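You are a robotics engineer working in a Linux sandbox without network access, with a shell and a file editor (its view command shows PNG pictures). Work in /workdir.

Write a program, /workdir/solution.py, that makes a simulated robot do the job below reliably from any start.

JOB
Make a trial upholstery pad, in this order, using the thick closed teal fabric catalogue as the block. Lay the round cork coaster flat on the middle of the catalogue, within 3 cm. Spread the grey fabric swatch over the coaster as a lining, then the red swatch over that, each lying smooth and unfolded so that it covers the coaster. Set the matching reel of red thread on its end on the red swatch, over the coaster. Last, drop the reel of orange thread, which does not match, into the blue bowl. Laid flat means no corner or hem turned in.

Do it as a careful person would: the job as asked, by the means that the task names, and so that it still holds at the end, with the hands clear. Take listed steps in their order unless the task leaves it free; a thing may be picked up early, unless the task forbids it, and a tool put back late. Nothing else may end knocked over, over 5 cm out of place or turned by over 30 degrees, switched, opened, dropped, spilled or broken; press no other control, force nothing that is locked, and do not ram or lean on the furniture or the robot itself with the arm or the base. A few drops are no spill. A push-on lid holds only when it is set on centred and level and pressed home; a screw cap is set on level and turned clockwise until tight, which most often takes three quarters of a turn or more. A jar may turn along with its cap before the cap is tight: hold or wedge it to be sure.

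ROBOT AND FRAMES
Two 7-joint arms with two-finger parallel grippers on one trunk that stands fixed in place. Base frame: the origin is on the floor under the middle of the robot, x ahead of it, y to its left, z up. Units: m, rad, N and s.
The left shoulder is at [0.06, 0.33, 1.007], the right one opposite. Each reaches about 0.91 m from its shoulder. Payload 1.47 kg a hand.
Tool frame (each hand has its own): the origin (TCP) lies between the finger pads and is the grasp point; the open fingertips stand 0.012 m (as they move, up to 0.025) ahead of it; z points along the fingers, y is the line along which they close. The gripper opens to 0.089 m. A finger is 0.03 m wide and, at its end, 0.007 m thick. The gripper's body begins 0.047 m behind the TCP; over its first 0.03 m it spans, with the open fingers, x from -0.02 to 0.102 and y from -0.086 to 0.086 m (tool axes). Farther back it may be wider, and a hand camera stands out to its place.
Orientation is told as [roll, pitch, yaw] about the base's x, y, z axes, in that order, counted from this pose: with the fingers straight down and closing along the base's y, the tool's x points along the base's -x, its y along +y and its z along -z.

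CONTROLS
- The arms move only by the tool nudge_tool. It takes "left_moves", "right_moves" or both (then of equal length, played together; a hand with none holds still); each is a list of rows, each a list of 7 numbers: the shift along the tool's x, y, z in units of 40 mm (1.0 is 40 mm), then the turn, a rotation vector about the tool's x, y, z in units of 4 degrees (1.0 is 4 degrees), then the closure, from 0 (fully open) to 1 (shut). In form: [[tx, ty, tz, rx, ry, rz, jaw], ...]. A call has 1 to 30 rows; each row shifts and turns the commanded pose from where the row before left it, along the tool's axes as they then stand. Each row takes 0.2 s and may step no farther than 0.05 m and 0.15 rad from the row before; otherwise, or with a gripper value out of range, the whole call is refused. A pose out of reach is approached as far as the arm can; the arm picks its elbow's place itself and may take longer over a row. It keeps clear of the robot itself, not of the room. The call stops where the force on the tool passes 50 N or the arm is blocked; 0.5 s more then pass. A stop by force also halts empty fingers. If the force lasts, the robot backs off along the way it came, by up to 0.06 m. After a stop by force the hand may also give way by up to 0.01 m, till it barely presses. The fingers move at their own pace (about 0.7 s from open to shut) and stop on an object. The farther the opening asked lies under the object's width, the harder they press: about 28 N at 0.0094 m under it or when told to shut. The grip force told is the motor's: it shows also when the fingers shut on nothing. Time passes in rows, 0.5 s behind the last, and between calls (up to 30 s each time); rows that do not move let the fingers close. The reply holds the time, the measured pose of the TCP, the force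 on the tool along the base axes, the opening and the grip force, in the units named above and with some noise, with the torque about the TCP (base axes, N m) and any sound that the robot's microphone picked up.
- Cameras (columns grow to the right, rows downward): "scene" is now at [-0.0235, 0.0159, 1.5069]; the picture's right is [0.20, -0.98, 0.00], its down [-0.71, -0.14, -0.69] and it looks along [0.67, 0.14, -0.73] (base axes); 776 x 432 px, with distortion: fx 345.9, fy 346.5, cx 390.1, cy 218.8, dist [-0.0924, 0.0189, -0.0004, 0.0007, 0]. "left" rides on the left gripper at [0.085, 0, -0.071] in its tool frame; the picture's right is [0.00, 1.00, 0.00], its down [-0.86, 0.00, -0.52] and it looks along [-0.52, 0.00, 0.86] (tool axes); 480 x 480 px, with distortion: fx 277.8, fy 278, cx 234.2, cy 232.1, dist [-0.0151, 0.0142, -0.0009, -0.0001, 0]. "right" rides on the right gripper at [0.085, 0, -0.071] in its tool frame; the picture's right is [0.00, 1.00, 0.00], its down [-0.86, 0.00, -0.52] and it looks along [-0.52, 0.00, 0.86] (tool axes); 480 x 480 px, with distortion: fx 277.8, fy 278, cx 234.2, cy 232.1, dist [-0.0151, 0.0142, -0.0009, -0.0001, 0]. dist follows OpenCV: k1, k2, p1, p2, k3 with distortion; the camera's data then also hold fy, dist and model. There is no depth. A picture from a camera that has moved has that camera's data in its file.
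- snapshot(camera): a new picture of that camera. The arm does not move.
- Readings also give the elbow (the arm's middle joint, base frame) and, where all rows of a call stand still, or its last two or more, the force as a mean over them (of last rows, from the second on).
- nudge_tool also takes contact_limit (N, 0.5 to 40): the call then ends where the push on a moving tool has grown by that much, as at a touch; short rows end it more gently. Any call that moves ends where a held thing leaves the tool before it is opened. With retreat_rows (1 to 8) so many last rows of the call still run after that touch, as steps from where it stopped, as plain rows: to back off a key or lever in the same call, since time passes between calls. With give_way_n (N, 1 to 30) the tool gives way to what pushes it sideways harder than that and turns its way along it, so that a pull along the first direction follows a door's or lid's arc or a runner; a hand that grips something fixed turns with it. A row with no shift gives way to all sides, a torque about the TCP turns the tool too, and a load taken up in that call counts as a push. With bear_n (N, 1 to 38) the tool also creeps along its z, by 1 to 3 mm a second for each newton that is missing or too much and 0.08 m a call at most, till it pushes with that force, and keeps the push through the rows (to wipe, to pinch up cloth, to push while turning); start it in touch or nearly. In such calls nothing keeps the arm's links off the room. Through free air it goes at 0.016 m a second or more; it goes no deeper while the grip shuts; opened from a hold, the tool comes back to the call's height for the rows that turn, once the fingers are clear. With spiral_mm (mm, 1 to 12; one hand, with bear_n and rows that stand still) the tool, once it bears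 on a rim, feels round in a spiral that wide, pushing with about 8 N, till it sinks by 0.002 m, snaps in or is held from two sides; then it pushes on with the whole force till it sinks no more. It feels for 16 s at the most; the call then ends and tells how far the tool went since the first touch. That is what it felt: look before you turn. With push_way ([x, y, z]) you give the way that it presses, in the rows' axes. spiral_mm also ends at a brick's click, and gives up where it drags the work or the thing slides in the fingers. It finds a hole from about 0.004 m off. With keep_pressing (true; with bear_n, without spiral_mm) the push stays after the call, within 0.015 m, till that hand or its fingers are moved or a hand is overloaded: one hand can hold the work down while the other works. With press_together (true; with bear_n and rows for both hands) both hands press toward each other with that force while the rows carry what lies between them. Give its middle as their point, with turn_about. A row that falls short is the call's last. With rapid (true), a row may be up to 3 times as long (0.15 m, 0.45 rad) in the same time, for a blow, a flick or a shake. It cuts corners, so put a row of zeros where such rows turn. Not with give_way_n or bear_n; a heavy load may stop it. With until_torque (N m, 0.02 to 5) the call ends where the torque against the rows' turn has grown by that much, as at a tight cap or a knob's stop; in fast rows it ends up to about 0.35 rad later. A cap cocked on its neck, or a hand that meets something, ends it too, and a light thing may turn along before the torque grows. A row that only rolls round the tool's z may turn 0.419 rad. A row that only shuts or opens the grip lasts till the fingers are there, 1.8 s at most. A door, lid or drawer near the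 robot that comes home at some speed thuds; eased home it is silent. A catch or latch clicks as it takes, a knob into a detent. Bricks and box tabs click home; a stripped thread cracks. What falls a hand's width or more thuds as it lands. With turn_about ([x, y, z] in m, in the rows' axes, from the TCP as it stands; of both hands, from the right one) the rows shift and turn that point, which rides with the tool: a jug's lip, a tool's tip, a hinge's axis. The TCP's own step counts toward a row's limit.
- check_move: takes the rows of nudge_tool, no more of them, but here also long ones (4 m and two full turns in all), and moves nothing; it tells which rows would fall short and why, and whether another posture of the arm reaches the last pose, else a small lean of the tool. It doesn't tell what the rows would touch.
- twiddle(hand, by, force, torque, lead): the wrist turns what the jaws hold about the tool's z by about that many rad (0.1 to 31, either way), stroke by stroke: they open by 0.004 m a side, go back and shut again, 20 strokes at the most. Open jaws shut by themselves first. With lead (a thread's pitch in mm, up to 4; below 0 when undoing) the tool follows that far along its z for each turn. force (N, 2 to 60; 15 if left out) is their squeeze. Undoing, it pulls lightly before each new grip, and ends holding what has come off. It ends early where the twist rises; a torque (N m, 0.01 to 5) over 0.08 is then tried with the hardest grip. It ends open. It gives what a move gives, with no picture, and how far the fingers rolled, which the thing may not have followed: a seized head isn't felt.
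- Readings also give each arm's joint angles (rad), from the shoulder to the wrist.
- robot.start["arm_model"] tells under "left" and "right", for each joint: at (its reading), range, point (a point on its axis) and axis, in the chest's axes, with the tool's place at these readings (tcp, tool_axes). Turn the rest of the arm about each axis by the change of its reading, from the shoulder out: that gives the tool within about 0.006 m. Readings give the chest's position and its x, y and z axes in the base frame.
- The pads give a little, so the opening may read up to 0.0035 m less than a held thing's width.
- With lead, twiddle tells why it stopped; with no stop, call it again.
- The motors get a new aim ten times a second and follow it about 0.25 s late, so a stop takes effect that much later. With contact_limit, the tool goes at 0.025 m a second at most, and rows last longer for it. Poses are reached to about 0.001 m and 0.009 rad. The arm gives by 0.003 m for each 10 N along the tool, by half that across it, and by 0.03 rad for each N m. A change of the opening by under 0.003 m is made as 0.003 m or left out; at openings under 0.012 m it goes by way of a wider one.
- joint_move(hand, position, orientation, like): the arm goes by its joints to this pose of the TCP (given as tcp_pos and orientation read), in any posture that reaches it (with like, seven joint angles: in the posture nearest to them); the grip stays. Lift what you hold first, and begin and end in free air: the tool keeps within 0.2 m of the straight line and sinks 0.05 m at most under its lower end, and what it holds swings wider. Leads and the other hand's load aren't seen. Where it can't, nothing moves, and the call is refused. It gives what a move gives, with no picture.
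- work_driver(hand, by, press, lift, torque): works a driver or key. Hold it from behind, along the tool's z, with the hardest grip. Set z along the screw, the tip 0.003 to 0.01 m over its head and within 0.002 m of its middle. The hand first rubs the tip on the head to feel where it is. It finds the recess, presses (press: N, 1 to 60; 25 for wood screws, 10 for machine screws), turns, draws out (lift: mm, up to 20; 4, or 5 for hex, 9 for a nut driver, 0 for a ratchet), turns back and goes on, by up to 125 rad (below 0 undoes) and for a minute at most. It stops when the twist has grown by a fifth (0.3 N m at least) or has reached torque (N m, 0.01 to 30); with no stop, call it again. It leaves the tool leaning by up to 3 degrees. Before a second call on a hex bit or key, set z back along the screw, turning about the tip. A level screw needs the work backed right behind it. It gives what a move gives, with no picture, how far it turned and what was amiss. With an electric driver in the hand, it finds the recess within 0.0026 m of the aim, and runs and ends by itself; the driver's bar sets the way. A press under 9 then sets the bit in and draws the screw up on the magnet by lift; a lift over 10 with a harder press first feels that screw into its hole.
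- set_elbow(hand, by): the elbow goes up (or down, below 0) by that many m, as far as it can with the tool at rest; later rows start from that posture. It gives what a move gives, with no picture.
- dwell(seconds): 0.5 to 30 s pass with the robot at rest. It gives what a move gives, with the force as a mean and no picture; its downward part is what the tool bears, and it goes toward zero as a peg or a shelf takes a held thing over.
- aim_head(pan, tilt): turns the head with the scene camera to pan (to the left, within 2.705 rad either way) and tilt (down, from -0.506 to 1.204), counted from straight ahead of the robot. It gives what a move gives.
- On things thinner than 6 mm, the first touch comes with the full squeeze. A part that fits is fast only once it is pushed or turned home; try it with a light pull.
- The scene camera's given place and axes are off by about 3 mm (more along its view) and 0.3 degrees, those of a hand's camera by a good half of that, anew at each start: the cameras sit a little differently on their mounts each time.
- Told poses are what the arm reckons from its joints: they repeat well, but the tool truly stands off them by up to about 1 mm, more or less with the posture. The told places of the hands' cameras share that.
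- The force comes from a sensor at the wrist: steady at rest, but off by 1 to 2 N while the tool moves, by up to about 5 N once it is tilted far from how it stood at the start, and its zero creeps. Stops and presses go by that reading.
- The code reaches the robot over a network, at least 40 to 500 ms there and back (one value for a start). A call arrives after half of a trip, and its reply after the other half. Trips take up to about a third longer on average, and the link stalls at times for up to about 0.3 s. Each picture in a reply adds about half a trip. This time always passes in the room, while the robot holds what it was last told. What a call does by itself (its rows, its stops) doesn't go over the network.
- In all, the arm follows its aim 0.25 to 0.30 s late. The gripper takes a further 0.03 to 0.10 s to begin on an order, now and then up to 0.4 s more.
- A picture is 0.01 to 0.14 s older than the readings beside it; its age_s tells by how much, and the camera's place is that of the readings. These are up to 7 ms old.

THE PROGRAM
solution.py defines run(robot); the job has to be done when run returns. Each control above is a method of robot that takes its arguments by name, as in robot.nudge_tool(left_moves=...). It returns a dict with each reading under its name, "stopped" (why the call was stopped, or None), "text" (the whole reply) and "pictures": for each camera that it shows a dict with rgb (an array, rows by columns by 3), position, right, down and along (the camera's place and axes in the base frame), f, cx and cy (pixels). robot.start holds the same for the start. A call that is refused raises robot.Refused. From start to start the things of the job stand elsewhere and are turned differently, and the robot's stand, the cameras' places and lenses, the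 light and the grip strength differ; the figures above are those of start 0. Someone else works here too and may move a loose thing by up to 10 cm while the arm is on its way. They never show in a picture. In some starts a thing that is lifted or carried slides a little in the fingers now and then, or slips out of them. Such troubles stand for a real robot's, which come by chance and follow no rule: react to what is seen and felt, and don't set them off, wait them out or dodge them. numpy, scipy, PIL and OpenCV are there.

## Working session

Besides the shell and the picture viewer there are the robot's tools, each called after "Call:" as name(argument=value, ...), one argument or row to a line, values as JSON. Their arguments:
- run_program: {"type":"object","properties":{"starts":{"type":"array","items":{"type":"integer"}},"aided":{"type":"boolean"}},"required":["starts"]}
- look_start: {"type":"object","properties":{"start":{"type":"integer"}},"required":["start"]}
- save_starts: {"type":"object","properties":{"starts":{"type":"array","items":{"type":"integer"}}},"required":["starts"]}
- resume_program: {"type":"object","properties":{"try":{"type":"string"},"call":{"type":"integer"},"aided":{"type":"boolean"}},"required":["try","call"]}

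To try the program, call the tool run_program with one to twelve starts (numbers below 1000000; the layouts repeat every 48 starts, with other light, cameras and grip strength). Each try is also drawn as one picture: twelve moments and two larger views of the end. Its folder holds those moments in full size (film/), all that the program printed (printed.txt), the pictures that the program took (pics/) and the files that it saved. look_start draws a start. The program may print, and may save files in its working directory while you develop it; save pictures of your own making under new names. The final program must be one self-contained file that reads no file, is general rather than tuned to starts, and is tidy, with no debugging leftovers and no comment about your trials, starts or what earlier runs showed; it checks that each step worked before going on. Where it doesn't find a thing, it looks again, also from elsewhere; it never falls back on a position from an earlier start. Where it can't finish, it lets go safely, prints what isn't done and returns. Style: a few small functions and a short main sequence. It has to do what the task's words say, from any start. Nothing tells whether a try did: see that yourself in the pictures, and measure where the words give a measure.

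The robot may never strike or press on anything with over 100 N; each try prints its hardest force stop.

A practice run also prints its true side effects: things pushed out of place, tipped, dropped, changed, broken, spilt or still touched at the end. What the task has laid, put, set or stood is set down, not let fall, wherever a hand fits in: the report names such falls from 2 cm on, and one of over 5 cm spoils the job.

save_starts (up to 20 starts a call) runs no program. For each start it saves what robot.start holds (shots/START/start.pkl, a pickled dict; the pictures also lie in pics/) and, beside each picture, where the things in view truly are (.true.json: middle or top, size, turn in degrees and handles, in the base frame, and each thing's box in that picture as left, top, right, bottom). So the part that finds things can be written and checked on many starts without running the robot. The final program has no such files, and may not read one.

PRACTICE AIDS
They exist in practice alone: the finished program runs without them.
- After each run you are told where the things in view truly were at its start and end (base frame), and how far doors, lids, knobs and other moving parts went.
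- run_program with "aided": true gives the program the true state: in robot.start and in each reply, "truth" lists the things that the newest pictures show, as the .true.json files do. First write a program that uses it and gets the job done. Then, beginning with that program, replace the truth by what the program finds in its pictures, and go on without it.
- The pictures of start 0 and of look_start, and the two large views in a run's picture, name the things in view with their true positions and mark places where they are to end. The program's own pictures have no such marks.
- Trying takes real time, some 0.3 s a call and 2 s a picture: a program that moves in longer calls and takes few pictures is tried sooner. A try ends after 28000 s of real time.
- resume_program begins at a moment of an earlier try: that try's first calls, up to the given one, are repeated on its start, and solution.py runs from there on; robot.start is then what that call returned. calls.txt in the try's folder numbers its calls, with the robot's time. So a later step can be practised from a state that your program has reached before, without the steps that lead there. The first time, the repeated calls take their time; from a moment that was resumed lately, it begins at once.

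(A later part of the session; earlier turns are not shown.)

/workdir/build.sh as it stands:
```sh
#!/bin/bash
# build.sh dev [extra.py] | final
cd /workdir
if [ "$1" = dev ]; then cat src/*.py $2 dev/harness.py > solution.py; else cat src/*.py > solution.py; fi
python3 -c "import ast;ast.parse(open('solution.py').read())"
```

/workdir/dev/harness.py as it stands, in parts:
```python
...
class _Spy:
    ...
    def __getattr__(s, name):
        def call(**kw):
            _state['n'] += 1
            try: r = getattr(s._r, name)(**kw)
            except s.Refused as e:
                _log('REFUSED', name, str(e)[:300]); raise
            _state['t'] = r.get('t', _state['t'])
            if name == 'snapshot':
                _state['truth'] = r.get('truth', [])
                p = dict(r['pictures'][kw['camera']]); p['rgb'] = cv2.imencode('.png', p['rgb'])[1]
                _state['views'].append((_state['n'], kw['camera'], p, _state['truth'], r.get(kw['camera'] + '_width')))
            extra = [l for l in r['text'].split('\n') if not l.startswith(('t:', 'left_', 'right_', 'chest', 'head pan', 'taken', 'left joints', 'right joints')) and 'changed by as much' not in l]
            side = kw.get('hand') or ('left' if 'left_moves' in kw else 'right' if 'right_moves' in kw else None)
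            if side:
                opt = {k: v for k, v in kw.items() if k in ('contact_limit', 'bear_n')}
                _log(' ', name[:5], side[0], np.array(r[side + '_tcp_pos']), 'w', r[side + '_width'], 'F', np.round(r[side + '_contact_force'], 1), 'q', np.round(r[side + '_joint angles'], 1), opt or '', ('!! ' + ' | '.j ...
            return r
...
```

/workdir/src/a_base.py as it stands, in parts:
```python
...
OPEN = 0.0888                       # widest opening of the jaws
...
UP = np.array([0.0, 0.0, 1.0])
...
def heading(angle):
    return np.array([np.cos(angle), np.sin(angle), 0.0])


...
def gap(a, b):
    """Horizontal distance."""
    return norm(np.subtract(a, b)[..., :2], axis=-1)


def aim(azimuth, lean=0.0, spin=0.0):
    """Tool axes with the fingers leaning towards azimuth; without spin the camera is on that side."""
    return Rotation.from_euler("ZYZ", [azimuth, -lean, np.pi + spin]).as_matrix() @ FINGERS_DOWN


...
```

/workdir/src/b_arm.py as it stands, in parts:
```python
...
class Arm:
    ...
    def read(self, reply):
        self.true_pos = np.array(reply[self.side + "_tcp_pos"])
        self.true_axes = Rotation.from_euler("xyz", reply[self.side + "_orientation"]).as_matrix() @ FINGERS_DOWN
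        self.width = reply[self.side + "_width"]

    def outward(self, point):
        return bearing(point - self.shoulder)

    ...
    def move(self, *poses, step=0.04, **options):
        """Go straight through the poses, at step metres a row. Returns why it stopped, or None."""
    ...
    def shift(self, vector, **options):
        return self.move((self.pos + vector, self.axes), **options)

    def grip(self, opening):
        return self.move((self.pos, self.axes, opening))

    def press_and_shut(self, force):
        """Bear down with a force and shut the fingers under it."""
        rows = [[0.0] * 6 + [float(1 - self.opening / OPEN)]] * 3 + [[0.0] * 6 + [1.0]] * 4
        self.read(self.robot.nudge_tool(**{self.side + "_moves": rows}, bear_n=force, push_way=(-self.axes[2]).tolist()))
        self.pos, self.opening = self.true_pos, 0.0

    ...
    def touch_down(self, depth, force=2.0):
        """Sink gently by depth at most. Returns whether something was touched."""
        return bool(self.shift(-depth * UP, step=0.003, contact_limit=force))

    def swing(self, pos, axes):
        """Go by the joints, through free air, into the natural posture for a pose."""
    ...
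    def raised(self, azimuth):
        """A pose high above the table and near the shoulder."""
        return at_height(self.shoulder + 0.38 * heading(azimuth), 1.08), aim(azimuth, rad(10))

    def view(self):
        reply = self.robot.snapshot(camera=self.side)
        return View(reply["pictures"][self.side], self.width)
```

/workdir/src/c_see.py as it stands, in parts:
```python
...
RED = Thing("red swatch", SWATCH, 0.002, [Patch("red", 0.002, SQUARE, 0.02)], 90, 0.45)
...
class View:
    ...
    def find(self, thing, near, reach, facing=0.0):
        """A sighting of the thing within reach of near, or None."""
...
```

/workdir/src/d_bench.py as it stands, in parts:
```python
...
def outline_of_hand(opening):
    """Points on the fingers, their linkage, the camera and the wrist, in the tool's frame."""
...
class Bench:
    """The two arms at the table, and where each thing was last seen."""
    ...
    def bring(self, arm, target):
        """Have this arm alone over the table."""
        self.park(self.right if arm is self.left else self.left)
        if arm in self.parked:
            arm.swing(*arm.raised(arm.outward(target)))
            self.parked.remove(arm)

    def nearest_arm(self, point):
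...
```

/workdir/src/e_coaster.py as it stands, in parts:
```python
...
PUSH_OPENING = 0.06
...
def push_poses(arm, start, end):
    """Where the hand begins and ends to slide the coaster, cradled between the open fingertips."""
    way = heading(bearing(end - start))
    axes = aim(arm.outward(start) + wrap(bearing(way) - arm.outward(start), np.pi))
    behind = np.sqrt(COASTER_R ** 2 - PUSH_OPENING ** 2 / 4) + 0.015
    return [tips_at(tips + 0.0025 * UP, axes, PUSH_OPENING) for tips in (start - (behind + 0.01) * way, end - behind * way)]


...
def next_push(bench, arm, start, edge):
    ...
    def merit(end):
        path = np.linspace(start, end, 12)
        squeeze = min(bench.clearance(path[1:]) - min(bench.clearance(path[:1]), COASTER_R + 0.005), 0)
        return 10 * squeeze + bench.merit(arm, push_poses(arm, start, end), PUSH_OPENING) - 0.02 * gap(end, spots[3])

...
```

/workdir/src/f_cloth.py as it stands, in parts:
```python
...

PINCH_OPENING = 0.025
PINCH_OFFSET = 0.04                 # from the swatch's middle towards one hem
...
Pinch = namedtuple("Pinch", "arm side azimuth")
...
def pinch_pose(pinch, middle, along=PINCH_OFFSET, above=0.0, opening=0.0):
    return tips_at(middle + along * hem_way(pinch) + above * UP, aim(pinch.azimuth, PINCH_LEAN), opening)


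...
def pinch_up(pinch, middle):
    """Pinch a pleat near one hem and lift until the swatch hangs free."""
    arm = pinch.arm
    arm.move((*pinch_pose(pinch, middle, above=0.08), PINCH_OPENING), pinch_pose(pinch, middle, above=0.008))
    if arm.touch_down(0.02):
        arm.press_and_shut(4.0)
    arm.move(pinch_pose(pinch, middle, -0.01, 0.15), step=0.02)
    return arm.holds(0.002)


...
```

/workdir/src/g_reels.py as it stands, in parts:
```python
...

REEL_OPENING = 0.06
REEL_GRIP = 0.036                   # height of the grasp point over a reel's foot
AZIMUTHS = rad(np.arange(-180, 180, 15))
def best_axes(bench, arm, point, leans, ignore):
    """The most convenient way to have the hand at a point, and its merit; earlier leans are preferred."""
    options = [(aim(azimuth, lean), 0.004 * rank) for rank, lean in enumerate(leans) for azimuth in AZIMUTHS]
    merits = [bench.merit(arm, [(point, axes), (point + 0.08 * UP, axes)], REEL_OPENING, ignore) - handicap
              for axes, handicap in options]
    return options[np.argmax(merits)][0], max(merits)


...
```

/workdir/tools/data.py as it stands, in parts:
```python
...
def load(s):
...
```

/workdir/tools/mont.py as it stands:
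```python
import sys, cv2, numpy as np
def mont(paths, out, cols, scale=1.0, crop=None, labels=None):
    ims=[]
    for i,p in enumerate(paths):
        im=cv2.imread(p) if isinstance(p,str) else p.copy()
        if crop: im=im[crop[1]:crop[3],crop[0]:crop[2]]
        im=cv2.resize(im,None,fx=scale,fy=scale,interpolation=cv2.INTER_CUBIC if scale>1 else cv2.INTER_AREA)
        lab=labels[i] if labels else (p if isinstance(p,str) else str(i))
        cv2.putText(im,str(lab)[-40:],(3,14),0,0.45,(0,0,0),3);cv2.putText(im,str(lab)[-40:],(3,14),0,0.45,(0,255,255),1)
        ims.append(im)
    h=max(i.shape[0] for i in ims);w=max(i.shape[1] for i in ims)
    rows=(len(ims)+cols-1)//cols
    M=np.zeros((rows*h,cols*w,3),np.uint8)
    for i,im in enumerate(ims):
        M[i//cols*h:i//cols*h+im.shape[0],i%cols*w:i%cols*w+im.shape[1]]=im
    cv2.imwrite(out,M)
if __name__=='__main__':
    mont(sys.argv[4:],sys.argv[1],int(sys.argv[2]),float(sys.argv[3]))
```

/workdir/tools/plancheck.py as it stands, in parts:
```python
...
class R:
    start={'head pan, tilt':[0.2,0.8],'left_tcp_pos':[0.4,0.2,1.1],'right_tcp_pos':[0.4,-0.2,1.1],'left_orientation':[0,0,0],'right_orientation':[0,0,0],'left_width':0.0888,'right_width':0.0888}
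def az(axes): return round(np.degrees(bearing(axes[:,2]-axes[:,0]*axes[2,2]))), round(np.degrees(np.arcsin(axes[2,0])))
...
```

```bash
cd /workdir && python3 - <<'E'
s=open('src/e_coaster.py').read()
s=s.replace('''        return 10 * squeeze + bench.merit(arm, push_poses(arm, start, end), PUSH_OPENING) - 0.02 * gap(end, spots[3])''','''        return 10 * squeeze + bench.merit(arm, push_poses(arm, start, end), PUSH_OPENING) - 0.1 * gap(end, spots[2])''')
open('src/e_coaster.py','w').write(s)
s=open('src/g_reels.py').read()
s=s.replace('REEL_OPENING = 0.06','REEL_OPENING = 0.048')
s=s.replace('''    options = [(aim(azimuth, lean), 0.004 * rank) for rank, lean in enumerate(leans) for azimuth in AZIMUTHS]
    merits = [bench.merit(arm, [(point, axes), (point + 0.08 * UP, axes)], REEL_OPENING, ignore) - handicap
              for axes, handicap in options]
    return options[np.argmax(merits)][0], max(merits)
''','''    def merit(rank, axes):
        beyond = (outline_of_hand(REEL_OPENING) @ axes.T @ heading(bench.ahead)).max()
        poses = [(point, axes), (point + 0.08 * UP, axes)]
        return bench.merit(arm, poses, REEL_OPENING, ignore) - 0.004 * rank - 0.3 * max(beyond - 0.05, 0)

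    options = [(rank, aim(azimuth, lean)) for rank, lean in enumerate(leans) for azimuth in AZIMUTHS]
    best = max(options, key=lambda option: merit(*option))
    return best[1], merit(*best)
''')
open('src/g_reels.py','w').write(s)
E
./build.sh dev
```

```text
(no output)
```

Call:
run_program(
  starts=[0,5],
  aided=true,
)

```text
start 0: the program ran to its end; ended at 225 s after 127 calls; force stops 0; side effects: none; picture: runs/015_start0/film.png
truly, at the start (base frame, m): coaster middle [0.641, 0.383, 0.753], turned 28.0 degrees; fabric catalogue middle [0.589, 0.103, 0.764], turned -160.0 degrees; fabric swatch middle [0.796, 0.089, 0.751], its own corners [[0.729, 0.153, 0.751], [0.733, 0.024, 0.751], [0.862, 0.026, 0.751], [0.858, 0.155, 0.751]], 100% lying open; coaster top [0.641, 0.383, 0.756], turned 28.0 degrees; fabric swatch middle [0.796, -0.071, 0.751], its own corners [[0.734, -0.002, 0.752], [0.728, -0.132, 0.751], [0.857, -0.139, 0.751], [0.863, -0.009, 0.751]], 100% lying open; thread spool middle [0.696, -0.119, 0.771], turned 113.0 degrees; thread spool middle [0.68, -0.194, 0.771], turned -163.0 degrees; slop bowl middle [0.54, -0.319, 0.793], turned -142.0 degrees; fabric catalogue cover middle [0.591, 0.1, 0.776], turned to -0.0 degrees (shut 0.0, open 178.0)
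truly, at the end (base frame, m): coaster middle [0.591, 0.1, 0.781], turned 44.0 degrees; fabric catalogue middle [0.589, 0.103, 0.764], turned -160.0 degrees; fabric swatch middle [0.592, 0.098, 0.783], its own corners [[0.508, 0.135, 0.779], [0.557, 0.015, 0.779], [0.676, 0.064, 0.779], [0.624, 0.182, 0.779]], 100% lying open; coaster top [0.591, 0.1, 0.784], turned 44.0 degrees; fabric swatch middle [0.591, 0.101, 0.785], its own corners [[0.507, 0.137, 0.781], [0.558, 0.018, 0.781], [0.673, 0.065, 0.781], [0.622, 0.184, 0.781]], 100% lying open; thread spool middle [0.59, 0.105, 0.808], turned 114.0 degrees; thread spool middle [0.541, -0.317, 0.777], turned -164.0 degrees; slop bowl middle [0.54, -0.319, 0.793], turned -142.0 degrees
truly, parts that move: fabric catalogue cover turns from 0 (shut) to 178 (open) degrees: -0 at the start, -0 to -0 on the way, -0 at the end; sewing drawer slides from 0 (shut) to 320 (open) mm: 0 at the start, 0 to 0 on the way, 0 at the end; sticky lint roll turns from 0 (shut) to 360 (open) degrees: -0 at the start, -0 to -0 on the way, -0 at the end; dial turns from 0 (shut) to 355 (open) degrees: 0 at the start, 0 to 0 on the way, 0 at the end

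start 5: the program ran to its end; ended at 237 s after 132 calls; force stops 0; side effects: none; picture: runs/015_start5/film.png
truly, at the start (base frame, m): coaster middle [0.643, 0.293, 0.753], turned -49.0 degrees; fabric catalogue middle [0.581, -0.08, 0.764], turned -64.0 degrees; fabric swatch middle [0.846, 0.039, 0.751], its own corners [[0.779, 0.103, 0.751], [0.783, -0.026, 0.751], [0.912, -0.024, 0.751], [0.908, 0.105, 0.751]], 100% lying open; coaster top [0.643, 0.293, 0.756], turned -49.0 degrees; fabric swatch middle [0.846, -0.121, 0.751], its own corners [[0.784, -0.053, 0.752], [0.778, -0.182, 0.751], [0.907, -0.189, 0.751], [0.913, -0.06, 0.751]], 100% lying open; thread spool middle [0.746, -0.205, 0.771], turned -121.0 degrees; thread spool middle [0.64, -0.358, 0.771], turned 117.0 degrees; slop bowl middle [0.558, -0.515, 0.793], turned 97.0 degrees; fabric catalogue cover middle [0.584, -0.078, 0.776], turned to -0.0 degrees (shut 0.0, open 178.0)
truly, at the end (base frame, m): coaster middle [0.588, -0.081, 0.781], turned -24.0 degrees; fabric catalogue middle [0.581, -0.08, 0.764], turned -64.0 degrees; fabric swatch middle [0.588, -0.072, 0.783], its own corners [[0.644, -0.001, 0.779], [0.515, -0.017, 0.779], [0.534, -0.145, 0.779], [0.661, -0.122, 0.779]], 100% lying open; coaster top [0.588, -0.081, 0.784], turned -24.0 degrees; fabric swatch middle [0.847, -0.073, 0.751], its own corners [[0.786, -0.003, 0.752], [0.779, -0.132, 0.751], [0.907, -0.142, 0.751], [0.915, -0.013, 0.751]], 100% lying open; thread spool middle [0.746, -0.205, 0.771], turned -121.0 degrees; thread spool middle [0.64, -0.358, 0.771], turned 117.0 degrees; slop bowl middle [0.558, -0.515, 0.793], turned 97.0 degrees; lid middle [0.99, -0.15, 0.839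], turned -90.0 degrees; button jar middle [0.99, -0.15, 0.796], turned -90.0 degrees; scrubbing brush middle [0.99, 0.053, 0.792], turned -94.0 degrees; spare sofa leg middle [0.85, -0.31, 0.879], turned -86.0 degrees; spare corner block middle [0.85, -0.31, 0.769], turned -86.0 degrees; dial middle [1.1, -0.07, 0.798], turned to 0.0 degrees (shut 0.0, open 355.0); kitchen timer middle [1.1, -0.07, 0.767], turned -90.0 degrees; fabric catalogue cover middle [0.584, -0.078, 0.776], turned to -0.0 degrees (shut 0.0, open 178.0)
truly, parts that move: fabric catalogue cover turns from 0 (shut) to 178 (open) degrees: -0 at the start, -0 to -0 on the way, -0 at the end; sewing drawer slides from 0 (shut) to 320 (open) mm: 0 at the start, 0 to 0 on the way, 0 at the end; sticky lint roll turns from 0 (shut) to 360 (open) degrees: -0 at the start, -0 to -0 on the way, -0 at the end; dial turns from 0 (shut) to 355 (open) degrees: 0 at the start, 0 to 0 on the way, 0 at the end
Stopped, as the red swatch does not come to lie flat over the coaster. Not done: spread the red swatch; stand the red reel on the pad; drop the orange reel into the bowl.
```

View /workdir/runs/015_start0/film.png

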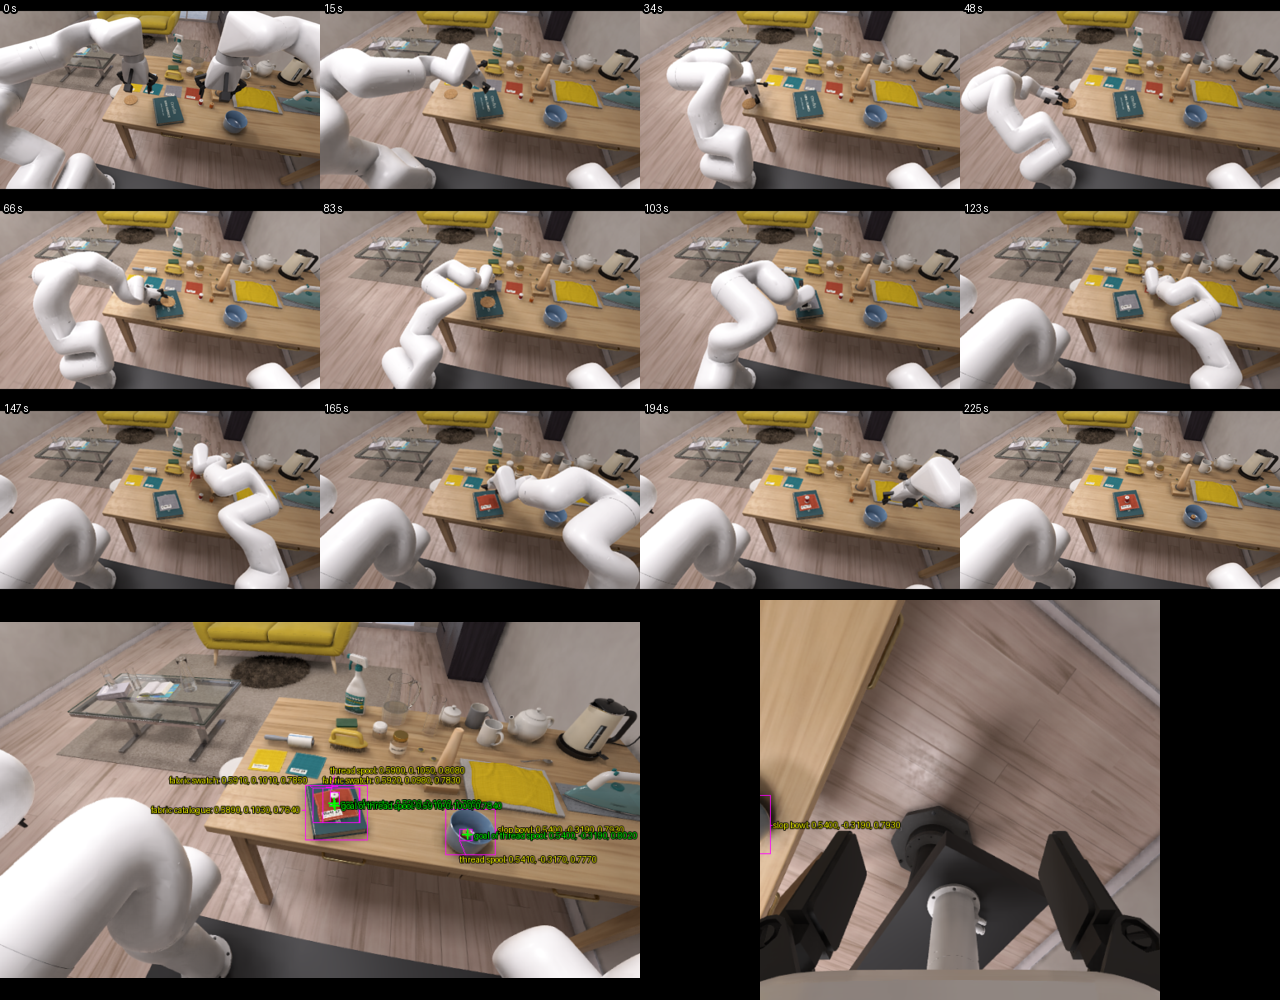

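```bash
cd /workdir; grep -E 'SEE|!!|>>|<<' runs/015_start0/log.txt | cut -c1-230; echo; awk '/>> spread/{n++} n>=2' runs/015_start5/log.txt | head -40 | cut -c1-330
```

```text
[  4    8.9] SEE catalogue 0.86 ok [0.598 0.099 0.75 ] 21 err [ 9. -4.] centre=[0.589, 0.103, 0.764] tilt=0
[  4    8.9] SEE coaster 0.71 ok [0.639 0.376 0.75 ] 12 err [-2. -7.] centre=[0.641, 0.383, 0.753] tilt=0
[  4    8.9] SEE grey swatch 0.85 ok [0.804 0.086 0.75 ] 2 err [ 8. -3.] centre=[0.796, 0.089, 0.751] lies_open=1.0 top_z=0.752
[  4    8.9] SEE red swatch 0.64 ok [ 0.804 -0.074  0.75 ] -1 err [ 8. -3.] centre=[0.796, -0.071, 0.751] lies_open=1.0 top_z=0.752
[  4    8.9] SEE red reel 0.46 ok [ 0.705 -0.124  0.75 ] 12 err [ 9. -5.] centre=[0.696, -0.119, 0.771] tilt=0
[  4    8.9] SEE orange reel 0.76 ok [ 0.691 -0.199  0.75 ] 12 err [11. -5.] centre=[0.68, -0.194, 0.771] tilt=0
[  4    8.9] SEE bowl 0.90 ok [ 0.546 -0.323  0.75 ] 12 err [ 6. -4.] centre=[0.54, -0.319, 0.793] tilt=0
[  4    8.9] >> lay_coaster
[  7   15.1] SEE catalogue 0.92 ok [0.592 0.102 0.75 ] 21 err [ 3. -1.] centre=[0.589, 0.103, 0.764] tilt=0
[  9   18.0] SEE table corner 0.96 ok [0.441 0.52  0.75 ] 1 
[ 11   19.8] SEE table corner 0.96 ok [0.443 0.521 0.75 ] -0 
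[ 13   21.8] SEE coaster 0.93 ok [0.641 0.383 0.75 ] 12 err [ 0. -0.] centre=[0.641, 0.383, 0.753] tilt=0
[ 13   21.8] >> push_coaster
[ 20   38.3] SEE catalogue 0.89 ok [0.592 0.104 0.75 ] 21 err [3. 1.] centre=[0.589, 0.103, 0.764] tilt=0
[ 22   41.2] SEE coaster 0.94 ok [0.523 0.501 0.75 ] 12 err [0. 0.] centre=[0.523, 0.501, 0.753] tilt=0
[ 22   41.2] >> scoop_coaster
[ 28   54.4] << scoop_coaster True
[ 30   60.8] >> set_coaster_down
[ 38   74.6] SEE catalogue 0.90 ok [0.592 0.102 0.75 ] 21 err [ 3. -1.] centre=[0.589, 0.103, 0.764] tilt=0
[ 40   75.9] SEE coaster 0.95 ok [0.592 0.101 0.778] 12 err [1. 1.] centre=[0.591, 0.1, 0.781] tilt=0
[ 40   75.9] >> spread
[ 42   77.2] SEE catalogue 0.90 ok [0.592 0.102 0.75 ] 21 err [ 3. -1.] centre=[0.589, 0.103, 0.764] tilt=0
[ 44   79.5] SEE grey swatch 0.95 ok [0.798 0.09  0.75 ] 2 err [2. 1.] centre=[0.796, 0.089, 0.751] lies_open=1.0 top_z=0.752
[ 44   79.5] >> pinch_up
[ 48   87.7] << pinch_up True
[ 48   87.7] >> drape
[ 62  114.4] SEE catalogue 0.77 ok [0.59  0.106 0.75 ] 20 err [1. 3.] centre=[0.589, 0.103, 0.764] tilt=0
[ 64  115.8] SEE grey swatch 0.71 ok [0.592 0.102 0.778] 23 err [0. 3.] centre=[0.592, 0.099, 0.783] lies_open=1.0 top_z=0.789
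[ 64  115.8] >> spread
[ 66  117.1] SEE catalogue 0.78 ok [0.59  0.106 0.75 ] 20 err [1. 3.] centre=[0.589, 0.103, 0.764] tilt=0
[ 68  119.4] SEE red swatch 0.76 ok [ 0.797 -0.069  0.75 ] -2 err [1. 2.] centre=[0.796, -0.071, 0.751] lies_open=1.0 top_z=0.752
[ 68  119.4] >> pinch_up
[ 72  128.5] << pinch_up False
[ 75  132.4] SEE catalogue 0.78 ok [0.59  0.106 0.75 ] 20 err [1. 3.] centre=[0.589, 0.103, 0.764] tilt=0
[ 77  134.5] SEE red swatch 0.74 ok [ 0.805 -0.068  0.75 ] -4 err [0. 1.] centre=[0.805, -0.069, 0.751] lies_open=1.0 top_z=0.757
[ 77  134.5] >> pinch_up
[ 81  147.2] << pinch_up True
[ 81  147.2] >> drape
[ 92  166.5] SEE catalogue 0.77 ok [0.59  0.106 0.75 ] 21 err [1. 3.] centre=[0.589, 0.103, 0.764] tilt=0
[ 94  167.9] SEE red swatch 0.75 ok [0.591 0.104 0.778] 23 err [-0.  3.] centre=[0.591, 0.101, 0.785] lies_open=1.0 top_z=0.792
[ 94  167.9] >> stand_red_reel
[ 96  169.4] SEE catalogue 0.77 ok [0.59  0.106 0.75 ] 21 err [1. 3.] centre=[0.589, 0.103, 0.764] tilt=0
[ 96  169.4] >> take_reel
[ 98  172.2] SEE reel's hole 0.90 ok [ 0.696 -0.117  0.75 ] 0 err [-0.  2.] centre=[0.696, -0.119, 0.771] tilt=0
[102  177.8] << take_reel True
[102  177.8] >> carry_reel
[103  182.6] << carry_reel True
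[110  190.6] SEE reel's hole 0.87 ok [0.59  0.108 0.786] 0 err [-0.  3.] centre=[0.59, 0.105, 0.808] tilt=0
[110  190.6] >> drop_orange_reel
[112  193.5] SEE bowl 0.94 ok [ 0.541 -0.317  0.75 ] 12 err [1. 2.] centre=[0.54, -0.319, 0.793] tilt=0
[112  193.5] >> take_reel
[114  196.3] SEE reel's hole 0.92 ok [ 0.681 -0.193  0.75 ] 0 err [1. 1.] centre=[0.68, -0.194, 0.771] tilt=0
[118  201.9] << take_reel True
[118  201.9] >> carry_reel
[119  207.0] << carry_reel True

[ 96  172.8] >> spread
[ 97  174.2]   nudge r [ 0.486 -0.126  0.999] w 0.0888 F [0.1 0.  0.3] q [ 0.4 -0.3  0.   2.4  0.   0.6 -0. ]  
[ 98  174.2] SEE catalogue 0.79 ok [ 0.582 -0.08   0.75 ] -65 err [ 1. -0.] centre=[0.581, -0.08, 0.764] tilt=0
[ 99  176.3]   nudge r [ 0.699 -0.157  0.919] w 0.0888 F [-0.1  0.2  0.6] q [ 0.3  0.4 -0.   2.   0.1  0.1 -0.1]  
[100  176.3] SEE red swatch 0.82 ok [ 0.847 -0.123  0.75 ] -3 err [ 1. -2.] centre=[0.846, -0.121, 0.751] lies_open=1.0 top_z=0.752
[100  176.3] >> pinch_up
[101  178.5]   nudge r [ 0.843 -0.163  0.786] w 0.0252 F [ 0.1  0.  -0.3] q [ 0.4  1.1 -0.3  1.2  0.1  0.3  0.3]  
[102  180.0]   nudge r [ 0.844 -0.162  0.781] w 0.0252 F [0.  0.  0.9] q [ 0.4  1.1 -0.3  1.1  0.1  0.3  0.3] {'contact_limit': 2.0} 
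[103  182.8]   nudge r [ 0.844 -0.163  0.78 ] w 0.0 F [-1.  -0.7  4.2] q [ 0.4  1.1 -0.3  1.1  0.1  0.3  0.3] {'bear_n': 4.0} 
[104  185.2]   nudge r [ 0.845 -0.113  0.926] w 0.0 F [-0.2 -0.3  0.3] q [ 0.5  1.  -0.3  1.   0.   0.7  0.4]  
[104  185.2] << pinch_up False
[105  186.6]   nudge r [ 0.845 -0.113  0.926] w 0.0888 F [-0.3 -0.2  0.4] q [ 0.5  1.  -0.3  1.   0.   0.7  0.4]  
[106  189.3]   nudge r [ 0.485 -0.126  0.997] w 0.0888 F [ 0.1 -0.2  0.3] q [ 0.6 -0.3 -0.2  2.4 -0.1  0.6  0.1]  
[107  189.3] SEE catalogue 0.80 ok [ 0.582 -0.08   0.75 ] -65 err [ 1. -0.] centre=[0.581, -0.08, 0.764] tilt=0
[108  191.5]   nudge r [ 0.705 -0.159  0.916] w 0.0888 F [-0.3 -0.4 -0.1] q [ 0.5  0.4 -0.2  2.   0.3  0.1 -0.2]  
[109  191.5] SEE red swatch 0.82 ok [ 0.847 -0.11   0.75 ] -4 err [ 1. -1.] centre=[0.846, -0.109, 0.751] lies_open=1.0 top_z=0.752
[109  191.5] >> pinch_up
[110  194.3]   nudge r [ 0.843 -0.149  0.786] w 0.0248 F [-0.2 -0.2  0.3] q [ 0.5  1.1 -0.4  1.1  0.3  0.4  0.3]  
[111  195.7]   nudge r [ 0.843 -0.149  0.781] w 0.0248 F [-0.1 -0.1  1.3] q [ 0.5  1.2 -0.4  1.1  0.3  0.4  0.3] {'contact_limit': 2.0} 
[112  198.5]   nudge r [ 0.843 -0.15   0.78 ] w 0.0 F [-0.3 -0.8  3.7] q [ 0.5  1.2 -0.4  1.1  0.3  0.4  0.3] {'bear_n': 4.0} 
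[113  201.5]   nudge r [ 0.844 -0.1    0.925] w 0.0 F [-0.2 -0.1  0.4] q [ 0.6  1.  -0.5  0.9  0.2  0.7  0.4]  
[113  201.5] << pinch_up False
[114  202.8]   nudge r [ 0.844 -0.1    0.925] w 0.0888 F [-0.2 -0.2  0.4] q [ 0.6  1.  -0.5  0.9  0.2  0.7  0.4]  
[115  205.6]   nudge r [ 0.486 -0.127  0.999] w 0.0888 F [-0.1 -0.2  0.3] q [ 0.9 -0.3 -0.4  2.4 -0.2  0.6  0.2]  
[116  205.6] SEE catalogue 0.79 ok [ 0.583 -0.08   0.75 ] -65 err [ 2. -0.] centre=[0.581, -0.08, 0.764] tilt=0
[117  207.8]   nudge r [ 0.706 -0.15   0.918] w 0.0888 F [-0.2 -0.3  0.3] q [ 0.6  0.4 -0.3  1.9  0.5  0.2 -0.4]  
[118  207.8] SEE red swatch 0.81 ok [ 0.845 -0.099  0.75 ] -3 err [-1. -2.] centre=[0.846, -0.097, 0.751] lies_open=1.0 top_z=0.752
[118  207.8] >> pinch_up
[119  210.1]   nudge r [ 0.842 -0.139  0.786] w 0.0252 F [-0.2 -0.1 -0.3] q [ 0.6  1.2 -0.5  1.1  0.5  0.4  0.2]  
[120  211.6]   nudge r [ 0.843 -0.139  0.781] w 0.0252 F [-0.2 -0.3  0.9] q [ 0.6  1.2 -0.5  1.1  0.5  0.4  0.2] {'contact_limit': 2.0} 
[121  214.4]   nudge r [ 0.843 -0.14   0.78 ] w 0.0 F [ 0.4 -0.5  3.8] q [ 0.6  1.2 -0.5  1.1  0.5  0.4  0.2] {'bear_n': 4.0} 
[122  216.6]   nudge r [ 0.843 -0.089  0.925] w 0.0 F [-0.2 -0.2  0. ] q [ 0.6  1.1 -0.6  0.9  0.4  0.7  0.3]  
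[122  216.6] << pinch_up False
[123  217.9]   nudge r [ 0.843 -0.088  0.926] w 0.0888 F [-0.2 -0.1  0.1] q [ 0.6  1.1 -0.6  0.9  0.4  0.7  0.3]  
[124  220.7]   nudge r [ 0.487 -0.125  0.999] w 0.0888 F [ 0.2 -0.3  0.1] q [ 1.2 -0.3 -0.7  2.4 -0.4  0.7  0.3]  
[125  220.7] SEE catalogue 0.80 ok [ 0.582 -0.08   0.75 ] -65 err [ 1. -0.] centre=[0.581, -0.08, 0.764] tilt=0
[126  222.8]   nudge r [ 0.704 -0.139  0.919] w 0.0888 F [0.2 0.  0.9] q [ 0.8  0.5 -0.5  1.9  0.7  0.2 -0.6]  
[127  222.8] SEE red swatch 0.81 ok [ 0.848 -0.087  0.75 ] -5 err [-0. -2.] centre=[0.848, -0.085, 0.751] lies_open=1.0 top_z=0.752
[127  222.8] >> pinch_up
[128  224.9]   nudge r [ 0.843 -0.125  0.786] w 0.0252 F [-0.1 -0.3 -0.3] q [ 0.7  1.3 -0.7  1.   0.6  0.5  0.2]  
```

```bash
cd /workdir && cat > dev/x1.py <<'E'

def _experiment(robot):
    bench = Bench(robot); arm = bench.right; bench.parked.add(bench.left)
    at = np.array([0.846, -0.121, 0.75])
    for side, w, force, off in [(-1, 0.025, 4, 0.04), (1, 0.025, 4, 0.04), (-1, 0.025, 8, 0.04), (1, 0.025, 8, 0.04), (-1, 0.035, 4, 0.036), (1, 0.035, 4, 0.036), (-1, 0.035, 8, 0.036), (1, 0.035, 8, 0.036), (-1, 0.025, 14, 0.04), (1, 0.025, 14, 0.04)]:
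        v = bench.view(arm, at, 0.27); f = v.find(RED, at, 0.1, 0)
        if not f: break
        moved = f.at - at; at = f.at
        p = Pinch(arm, side, f.turn)
        arm.move((*pinch_pose(p, at, off, above=0.08), w), pinch_pose(p, at, off, above=0.008))
        arm.touch_down(0.02)
        r = robot.nudge_tool(right_moves=[[0.0] * 6 + [float(1 - w / OPEN)]] * 4, bear_n=force, push_way=(-arm.axes[2]).tolist(), keep_pressing=True)
        arm.read(r); tq = r['right_ft_torque']; tilt = arm.true_axes[2, 1]
        r = robot.nudge_tool(right_moves=[[0.0] * 6 + [float(1 - w / OPEN)]] * 1 + [[0.0] * 6 + [1.0]] * 4, bear_n=force, push_way=(-arm.axes[2]).tolist())
        arm.read(r); arm.pos, arm.opening = arm.true_pos, 0.0
        arm.view()
        print('moved', np.round(moved[:2] * 1000), '| next', side, w, force, 'tq', tq, 'tilt %.4f' % tilt, 'width', arm.width)
        arm.shift(0.004 * UP); arm.grip(w + 0.01); arm.shift(0.03 * UP); arm.grip(OPEN)
E
./build.sh dev dev/x1.py; sed -n 98,102p runs/015_start5/calls.txt | cut -c1-150
```

```text
98 174.3 s snapshot
99 176.3 s nudge_tool
100 176.4 s snapshot
101 178.5 s nudge_tool
102 180.0 s nudge_tool
```

Call:
resume_program(
  try="runs/015_start5",
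  call=100,
  aided=true,
)

```text
start 5: the program ran to its end; ended at 320 s after 110 calls; force stops 0; side effects: none; picture: runs/016_start5/film.png
truly, at the start (base frame, m): coaster middle [0.643, 0.293, 0.753], turned -49.0 degrees; fabric catalogue middle [0.581, -0.08, 0.764], turned -64.0 degrees; fabric swatch middle [0.846, 0.039, 0.751], its own corners [[0.779, 0.103, 0.751], [0.783, -0.026, 0.751], [0.912, -0.024, 0.751], [0.908, 0.105, 0.751]], 100% lying open; coaster top [0.643, 0.293, 0.756], turned -49.0 degrees; fabric swatch middle [0.846, -0.121, 0.751], its own corners [[0.784, -0.053, 0.752], [0.778, -0.182, 0.751], [0.907, -0.189, 0.751], [0.913, -0.06, 0.751]], 100% lying open; thread spool middle [0.746, -0.205, 0.771], turned -121.0 degrees; thread spool middle [0.64, -0.358, 0.771], turned 117.0 degrees; slop bowl middle [0.558, -0.515, 0.793], turned 97.0 degrees; fabric catalogue cover middle [0.584, -0.078, 0.776], turned to -0.0 degrees (shut 0.0, open 178.0)
truly, at the end (base frame, m): coaster middle [0.588, -0.081, 0.781], turned -24.0 degrees; fabric catalogue middle [0.581, -0.08, 0.764], turned -64.0 degrees; fabric swatch middle [0.588, -0.072, 0.783], its own corners [[0.644, -0.001, 0.779], [0.515, -0.017, 0.779], [0.534, -0.145, 0.779], [0.661, -0.122, 0.779]], 100% lying open; coaster top [0.588, -0.081, 0.784], turned -24.0 degrees; fabric swatch middle [0.858, -0.11, 0.752], its own corners [[0.789, -0.05, 0.751], [0.802, -0.179, 0.751], [0.924, -0.17, 0.751], [0.914, -0.041, 0.751]], 99% lying open; thread spool middle [0.746, -0.205, 0.771], turned -121.0 degrees; thread spool middle [0.64, -0.358, 0.771], turned 117.0 degrees; slop bowl middle [0.558, -0.515, 0.793], turned 97.0 degrees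; button jar middle [0.99, -0.15, 0.796], turned -90.0 degrees; lid middle [0.99, -0.15, 0.839], turned -90.0 degrees; scrubbing brush middle [0.99, 0.053, 0.792], turned -94.0 degrees; sewing drawer middle [0.72, -0.003, 0.637], slid to 0.0 (shut 0.0, open 0.32); spare corner block middle [0.85, -0.31, 0.769], turned -86.0 degrees; spare sofa leg middle [0.85, -0.31, 0.879], turned -86.0 degrees; dial middle [1.1, -0.07, 0.798], turned to 0.0 degrees (shut 0.0, open 355.0); kitchen timer middle [1.1, -0.07, 0.767], turned -90.0 degrees
truly, parts that move: fabric catalogue cover turns from 0 (shut) to 178 (open) degrees: -0 at the start, -0 to -0 on the way, -0 at the end; sewing drawer slides from 0 (shut) to 320 (open) mm: 0 at the start, 0 to 0 on the way, 0 at the end; sticky lint roll turns from 0 (shut) to 360 (open) degrees: -0 at the start, -0 to -0 on the way, -0 at the end; dial turns from 0 (shut) to 355 (open) degrees: 0 at the start, 0 to 0 on the way, 0 at the end
moved [ 0. -1.] | next -1 0.025 4 tq [-0.04, 0.0, 0.01] tilt 0.0041 width 0.002
moved [ 0. -9.] | next 1 0.025 4 tq [0.05, -0.02, 0.0] tilt 0.0024 width 0.0015
moved [-3.  9.] | next -1 0.025 8 tq [-0.08, 0.01, -0.02] tilt 0.0016 width 0.0024
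moved [ 0. -6.] | next 1 0.025 8 tq [-0.02, 0.04, -0.01] tilt 0.0000 width 0.002
moved [2. 5.] | next -1 0.035 4 tq [0.01, 0.0, 0.01] tilt 0.0024 width 0.0024
moved [0. 6.] | next 1 0.035 4 tq [0.09, 0.04, 0.05] tilt -0.0016 width 0.0024
moved [1. 0.] | next -1 0.035 8 tq [-0.03, 0.07, 0.0] tilt 0.0041 width 0.002
moved [ 0. -1.] | next 1 0.035 8 tq [0.04, 0.07, 0.02] tilt -0.0032 width 0.0024
moved [4. 5.] | next -1 0.025 14 tq [0.06, 0.04, 0.04] tilt -0.0024 width 0.0024
moved [2. 0.] | next 1 0.025 14 tq [-0.12, 0.08, -0.04] tilt -0.0057 width 0.0024
```

```bash
cd /workdir && cat > tools/views.py <<'E'
import pickle, cv2, numpy as np, sys
sys.path.insert(0,'/workdir/tools')
from mont import mont
def views(run):
    out=[]
    for n,cam,p,tr,w in pickle.load(open(f'/workdir/runs/{run}/views.pkl','rb')):
        p=dict(p); p['rgb']=cv2.imdecode(p['rgb'],1); out.append((n,cam,p,tr,w))
    return out
if __name__=='__main__':
    run=sys.argv[1]; cols=int(sys.argv[2]); scale=float(sys.argv[3]); want=[int(x) for x in sys.argv[4:]]
    V=[v for v in views(run) if (v[0] in want if want else v[1]!='scene')]
    mont([v[2]['rgb'][:,:,::-1] for v in V],'/workdir/view/t.jpg',cols,scale,labels=[f'{v[0]} {v[1]}' for v in V])
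E
python3 tools/views.py 016_start5 5 0.7; grep SEE runs/016_start5/log.txt | cut -c1-160
```

```text
[  2  177.2] SEE red swatch 0.82 ok [ 0.846 -0.122  0.75 ] -3 err [ 0. -1.] centre=[0.846, -0.121, 0.751] lies_open=1.0 top_z=0.752
[ 13  190.9] SEE red swatch 0.82 ok [ 0.846 -0.131  0.75 ] -3 err [ 1. -1.] centre=[0.845, -0.13, 0.751] lies_open=1.0 top_z=0.755
[ 24  206.7] SEE red swatch 0.77 ok [ 0.843 -0.122  0.75 ] -4 err [-1. -1.] centre=[0.844, -0.121, 0.751] lies_open=1.0 top_z=0.756
[ 35  222.2] SEE red swatch 0.77 ok [ 0.843 -0.129  0.75 ] -5 err [ 0. -1.] centre=[0.843, -0.128, 0.752] lies_open=1.0 top_z=0.757
[ 46  236.6] SEE red swatch 0.75 ok [ 0.846 -0.123  0.75 ] -3 err [-0. -1.] centre=[0.846, -0.123, 0.752] lies_open=0.98 top_z=0.76
[ 57  252.3] SEE red swatch 0.74 ok [ 0.846 -0.117  0.75 ] -3 err [-0. -0.] centre=[0.846, -0.117, 0.752] lies_open=0.98 top_z=0.76
[ 68  266.0] SEE red swatch 0.76 ok [ 0.847 -0.117  0.75 ] -3 err [ 0. -0.] centre=[0.847, -0.117, 0.752] lies_open=0.99 top_z=0.76
[ 79  280.0] SEE red swatch 0.73 ok [ 0.847 -0.118  0.75 ] -2 err [ 0. -1.] centre=[0.847, -0.118, 0.753] lies_open=0.98 top_z=0.76
[ 90  294.0] SEE red swatch 0.73 ok [ 0.851 -0.113  0.75 ] 1 err [-0. -0.] centre=[0.851, -0.113, 0.753] lies_open=0.99 top_z=0.761
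[101  307.9] SEE red swatch 0.73 ok [ 0.853 -0.113  0.75 ] 1 err [ 0. -0.] centre=[0.853, -0.113, 0.752] lies_open=0.99 top_z=0.761
```

View /workdir/view/t.jpg

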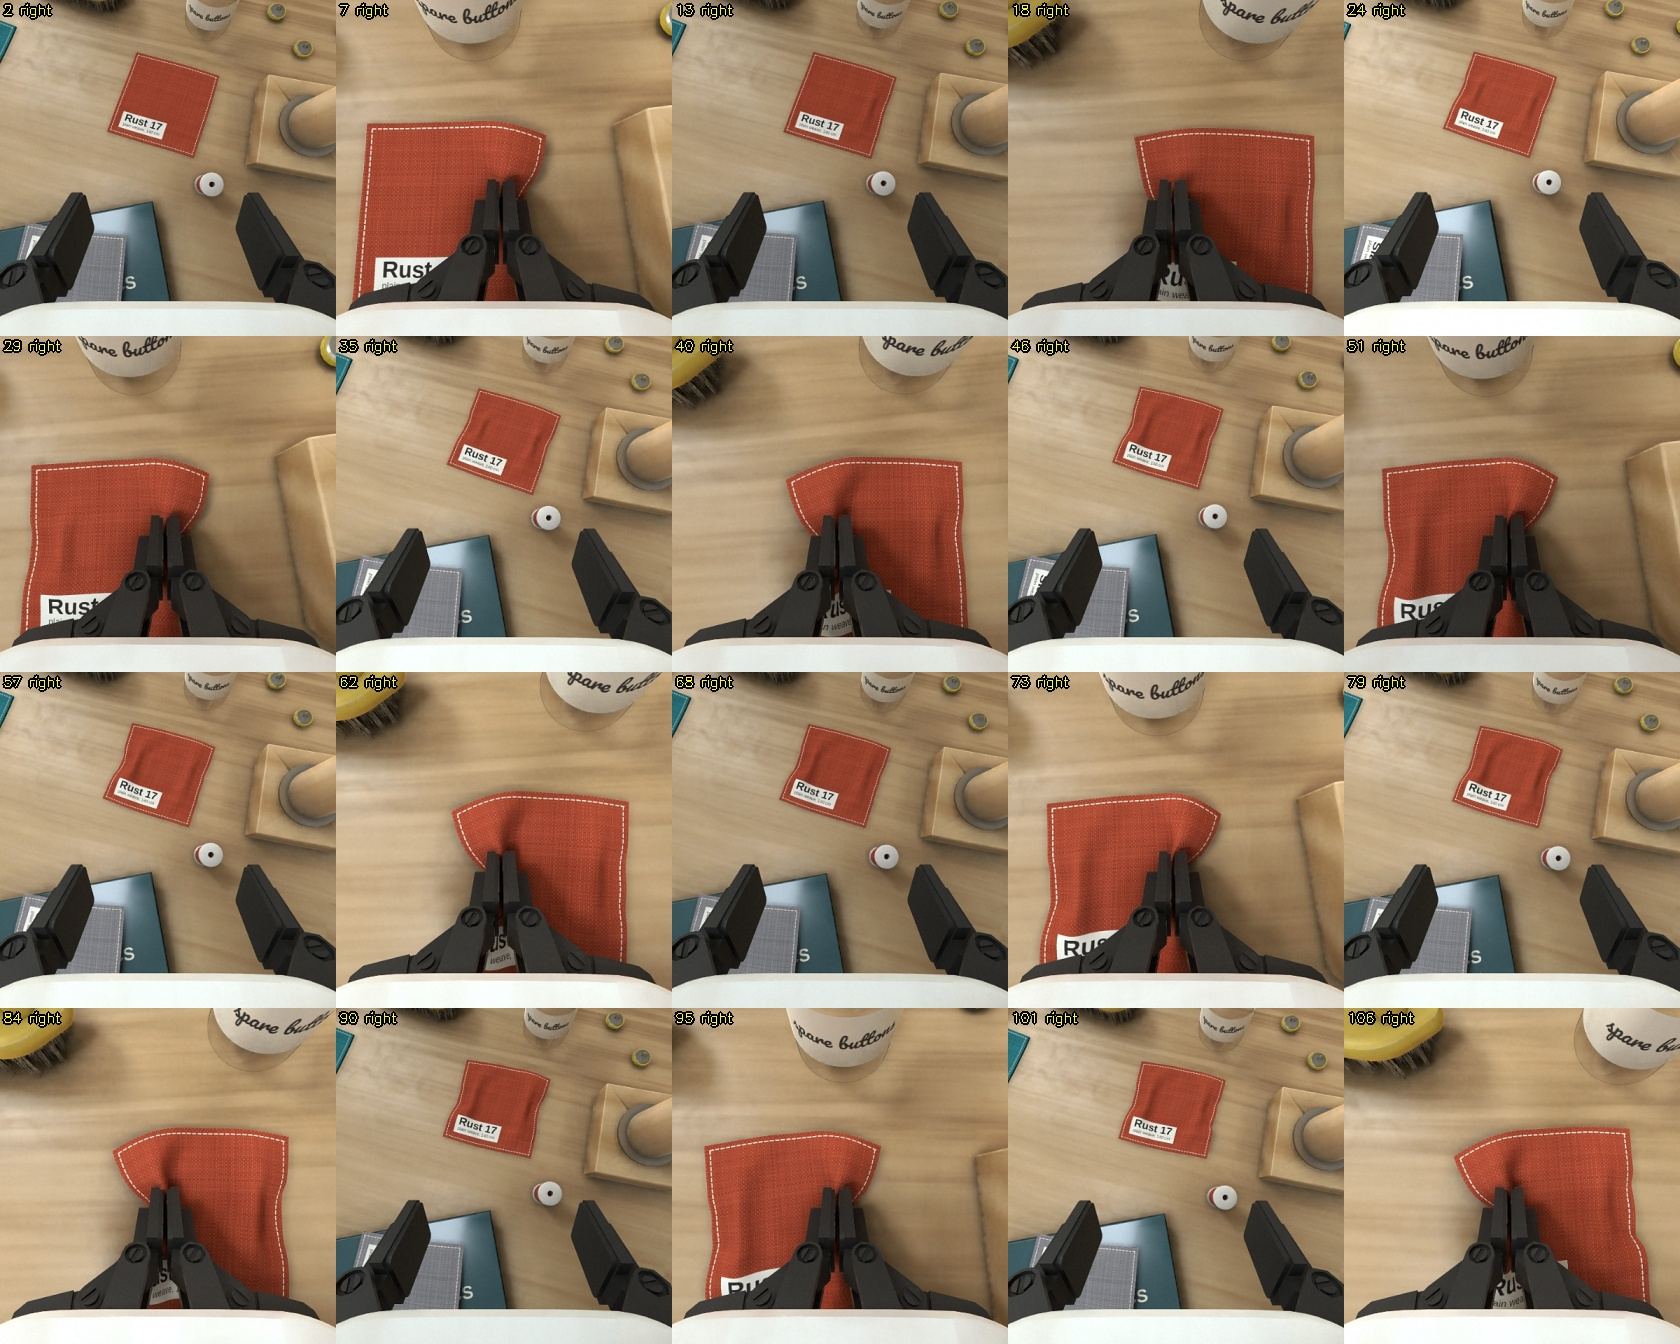

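```bash
cd /workdir && python3 - <<'E'
s=open('src/b_arm.py').read()
s=s.replace('self.opening / OPEN)]] * 3 +','self.opening / OPEN)]] * 6 +')
s=s.replace('''        self.width = reply[self.side + "_width"]
''','''        self.width = reply[self.side + "_width"]
        self.elbow_roll = reply[self.side + "_joint angles"][2]
''')
open('src/b_arm.py','w').write(s)
s=open('src/d_bench.py').read()
s=s.replace('''        if arm in self.parked:
            arm.swing(*arm.raised(arm.outward(target)))
            self.parked.remove(arm)
''','''        if arm in self.parked or abs(arm.elbow_roll) > 0.6:
            if arm not in self.parked:
                arm.move(arm.raised(arm.outward(arm.pos)))
            arm.swing(*arm.raised(arm.outward(target)))
            self.parked.discard(arm)
''')
open('src/d_bench.py','w').write(s)
s=open('src/f_cloth.py').read()
s=s.replace('PINCH_OPENING = 0.025','PINCH_OPENING = 0.027').replace('press_and_shut(4.0)','press_and_shut(8.0)')
open('src/f_cloth.py','w').write(s)
s=open('dev/harness.py').read()
s=s.replace("opt or '',","'el', round(r[side + '_elbow'][2], 2), opt or '',")
open('dev/harness.py','w').write(s)
E
sed -i "s/'right_width':0.0888}/'right_width':0.0888,'left_joint angles':[0]*7,'right_joint angles':[0]*7}/" tools/plancheck.py
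./build.sh dev
```

```text
(no output)
```

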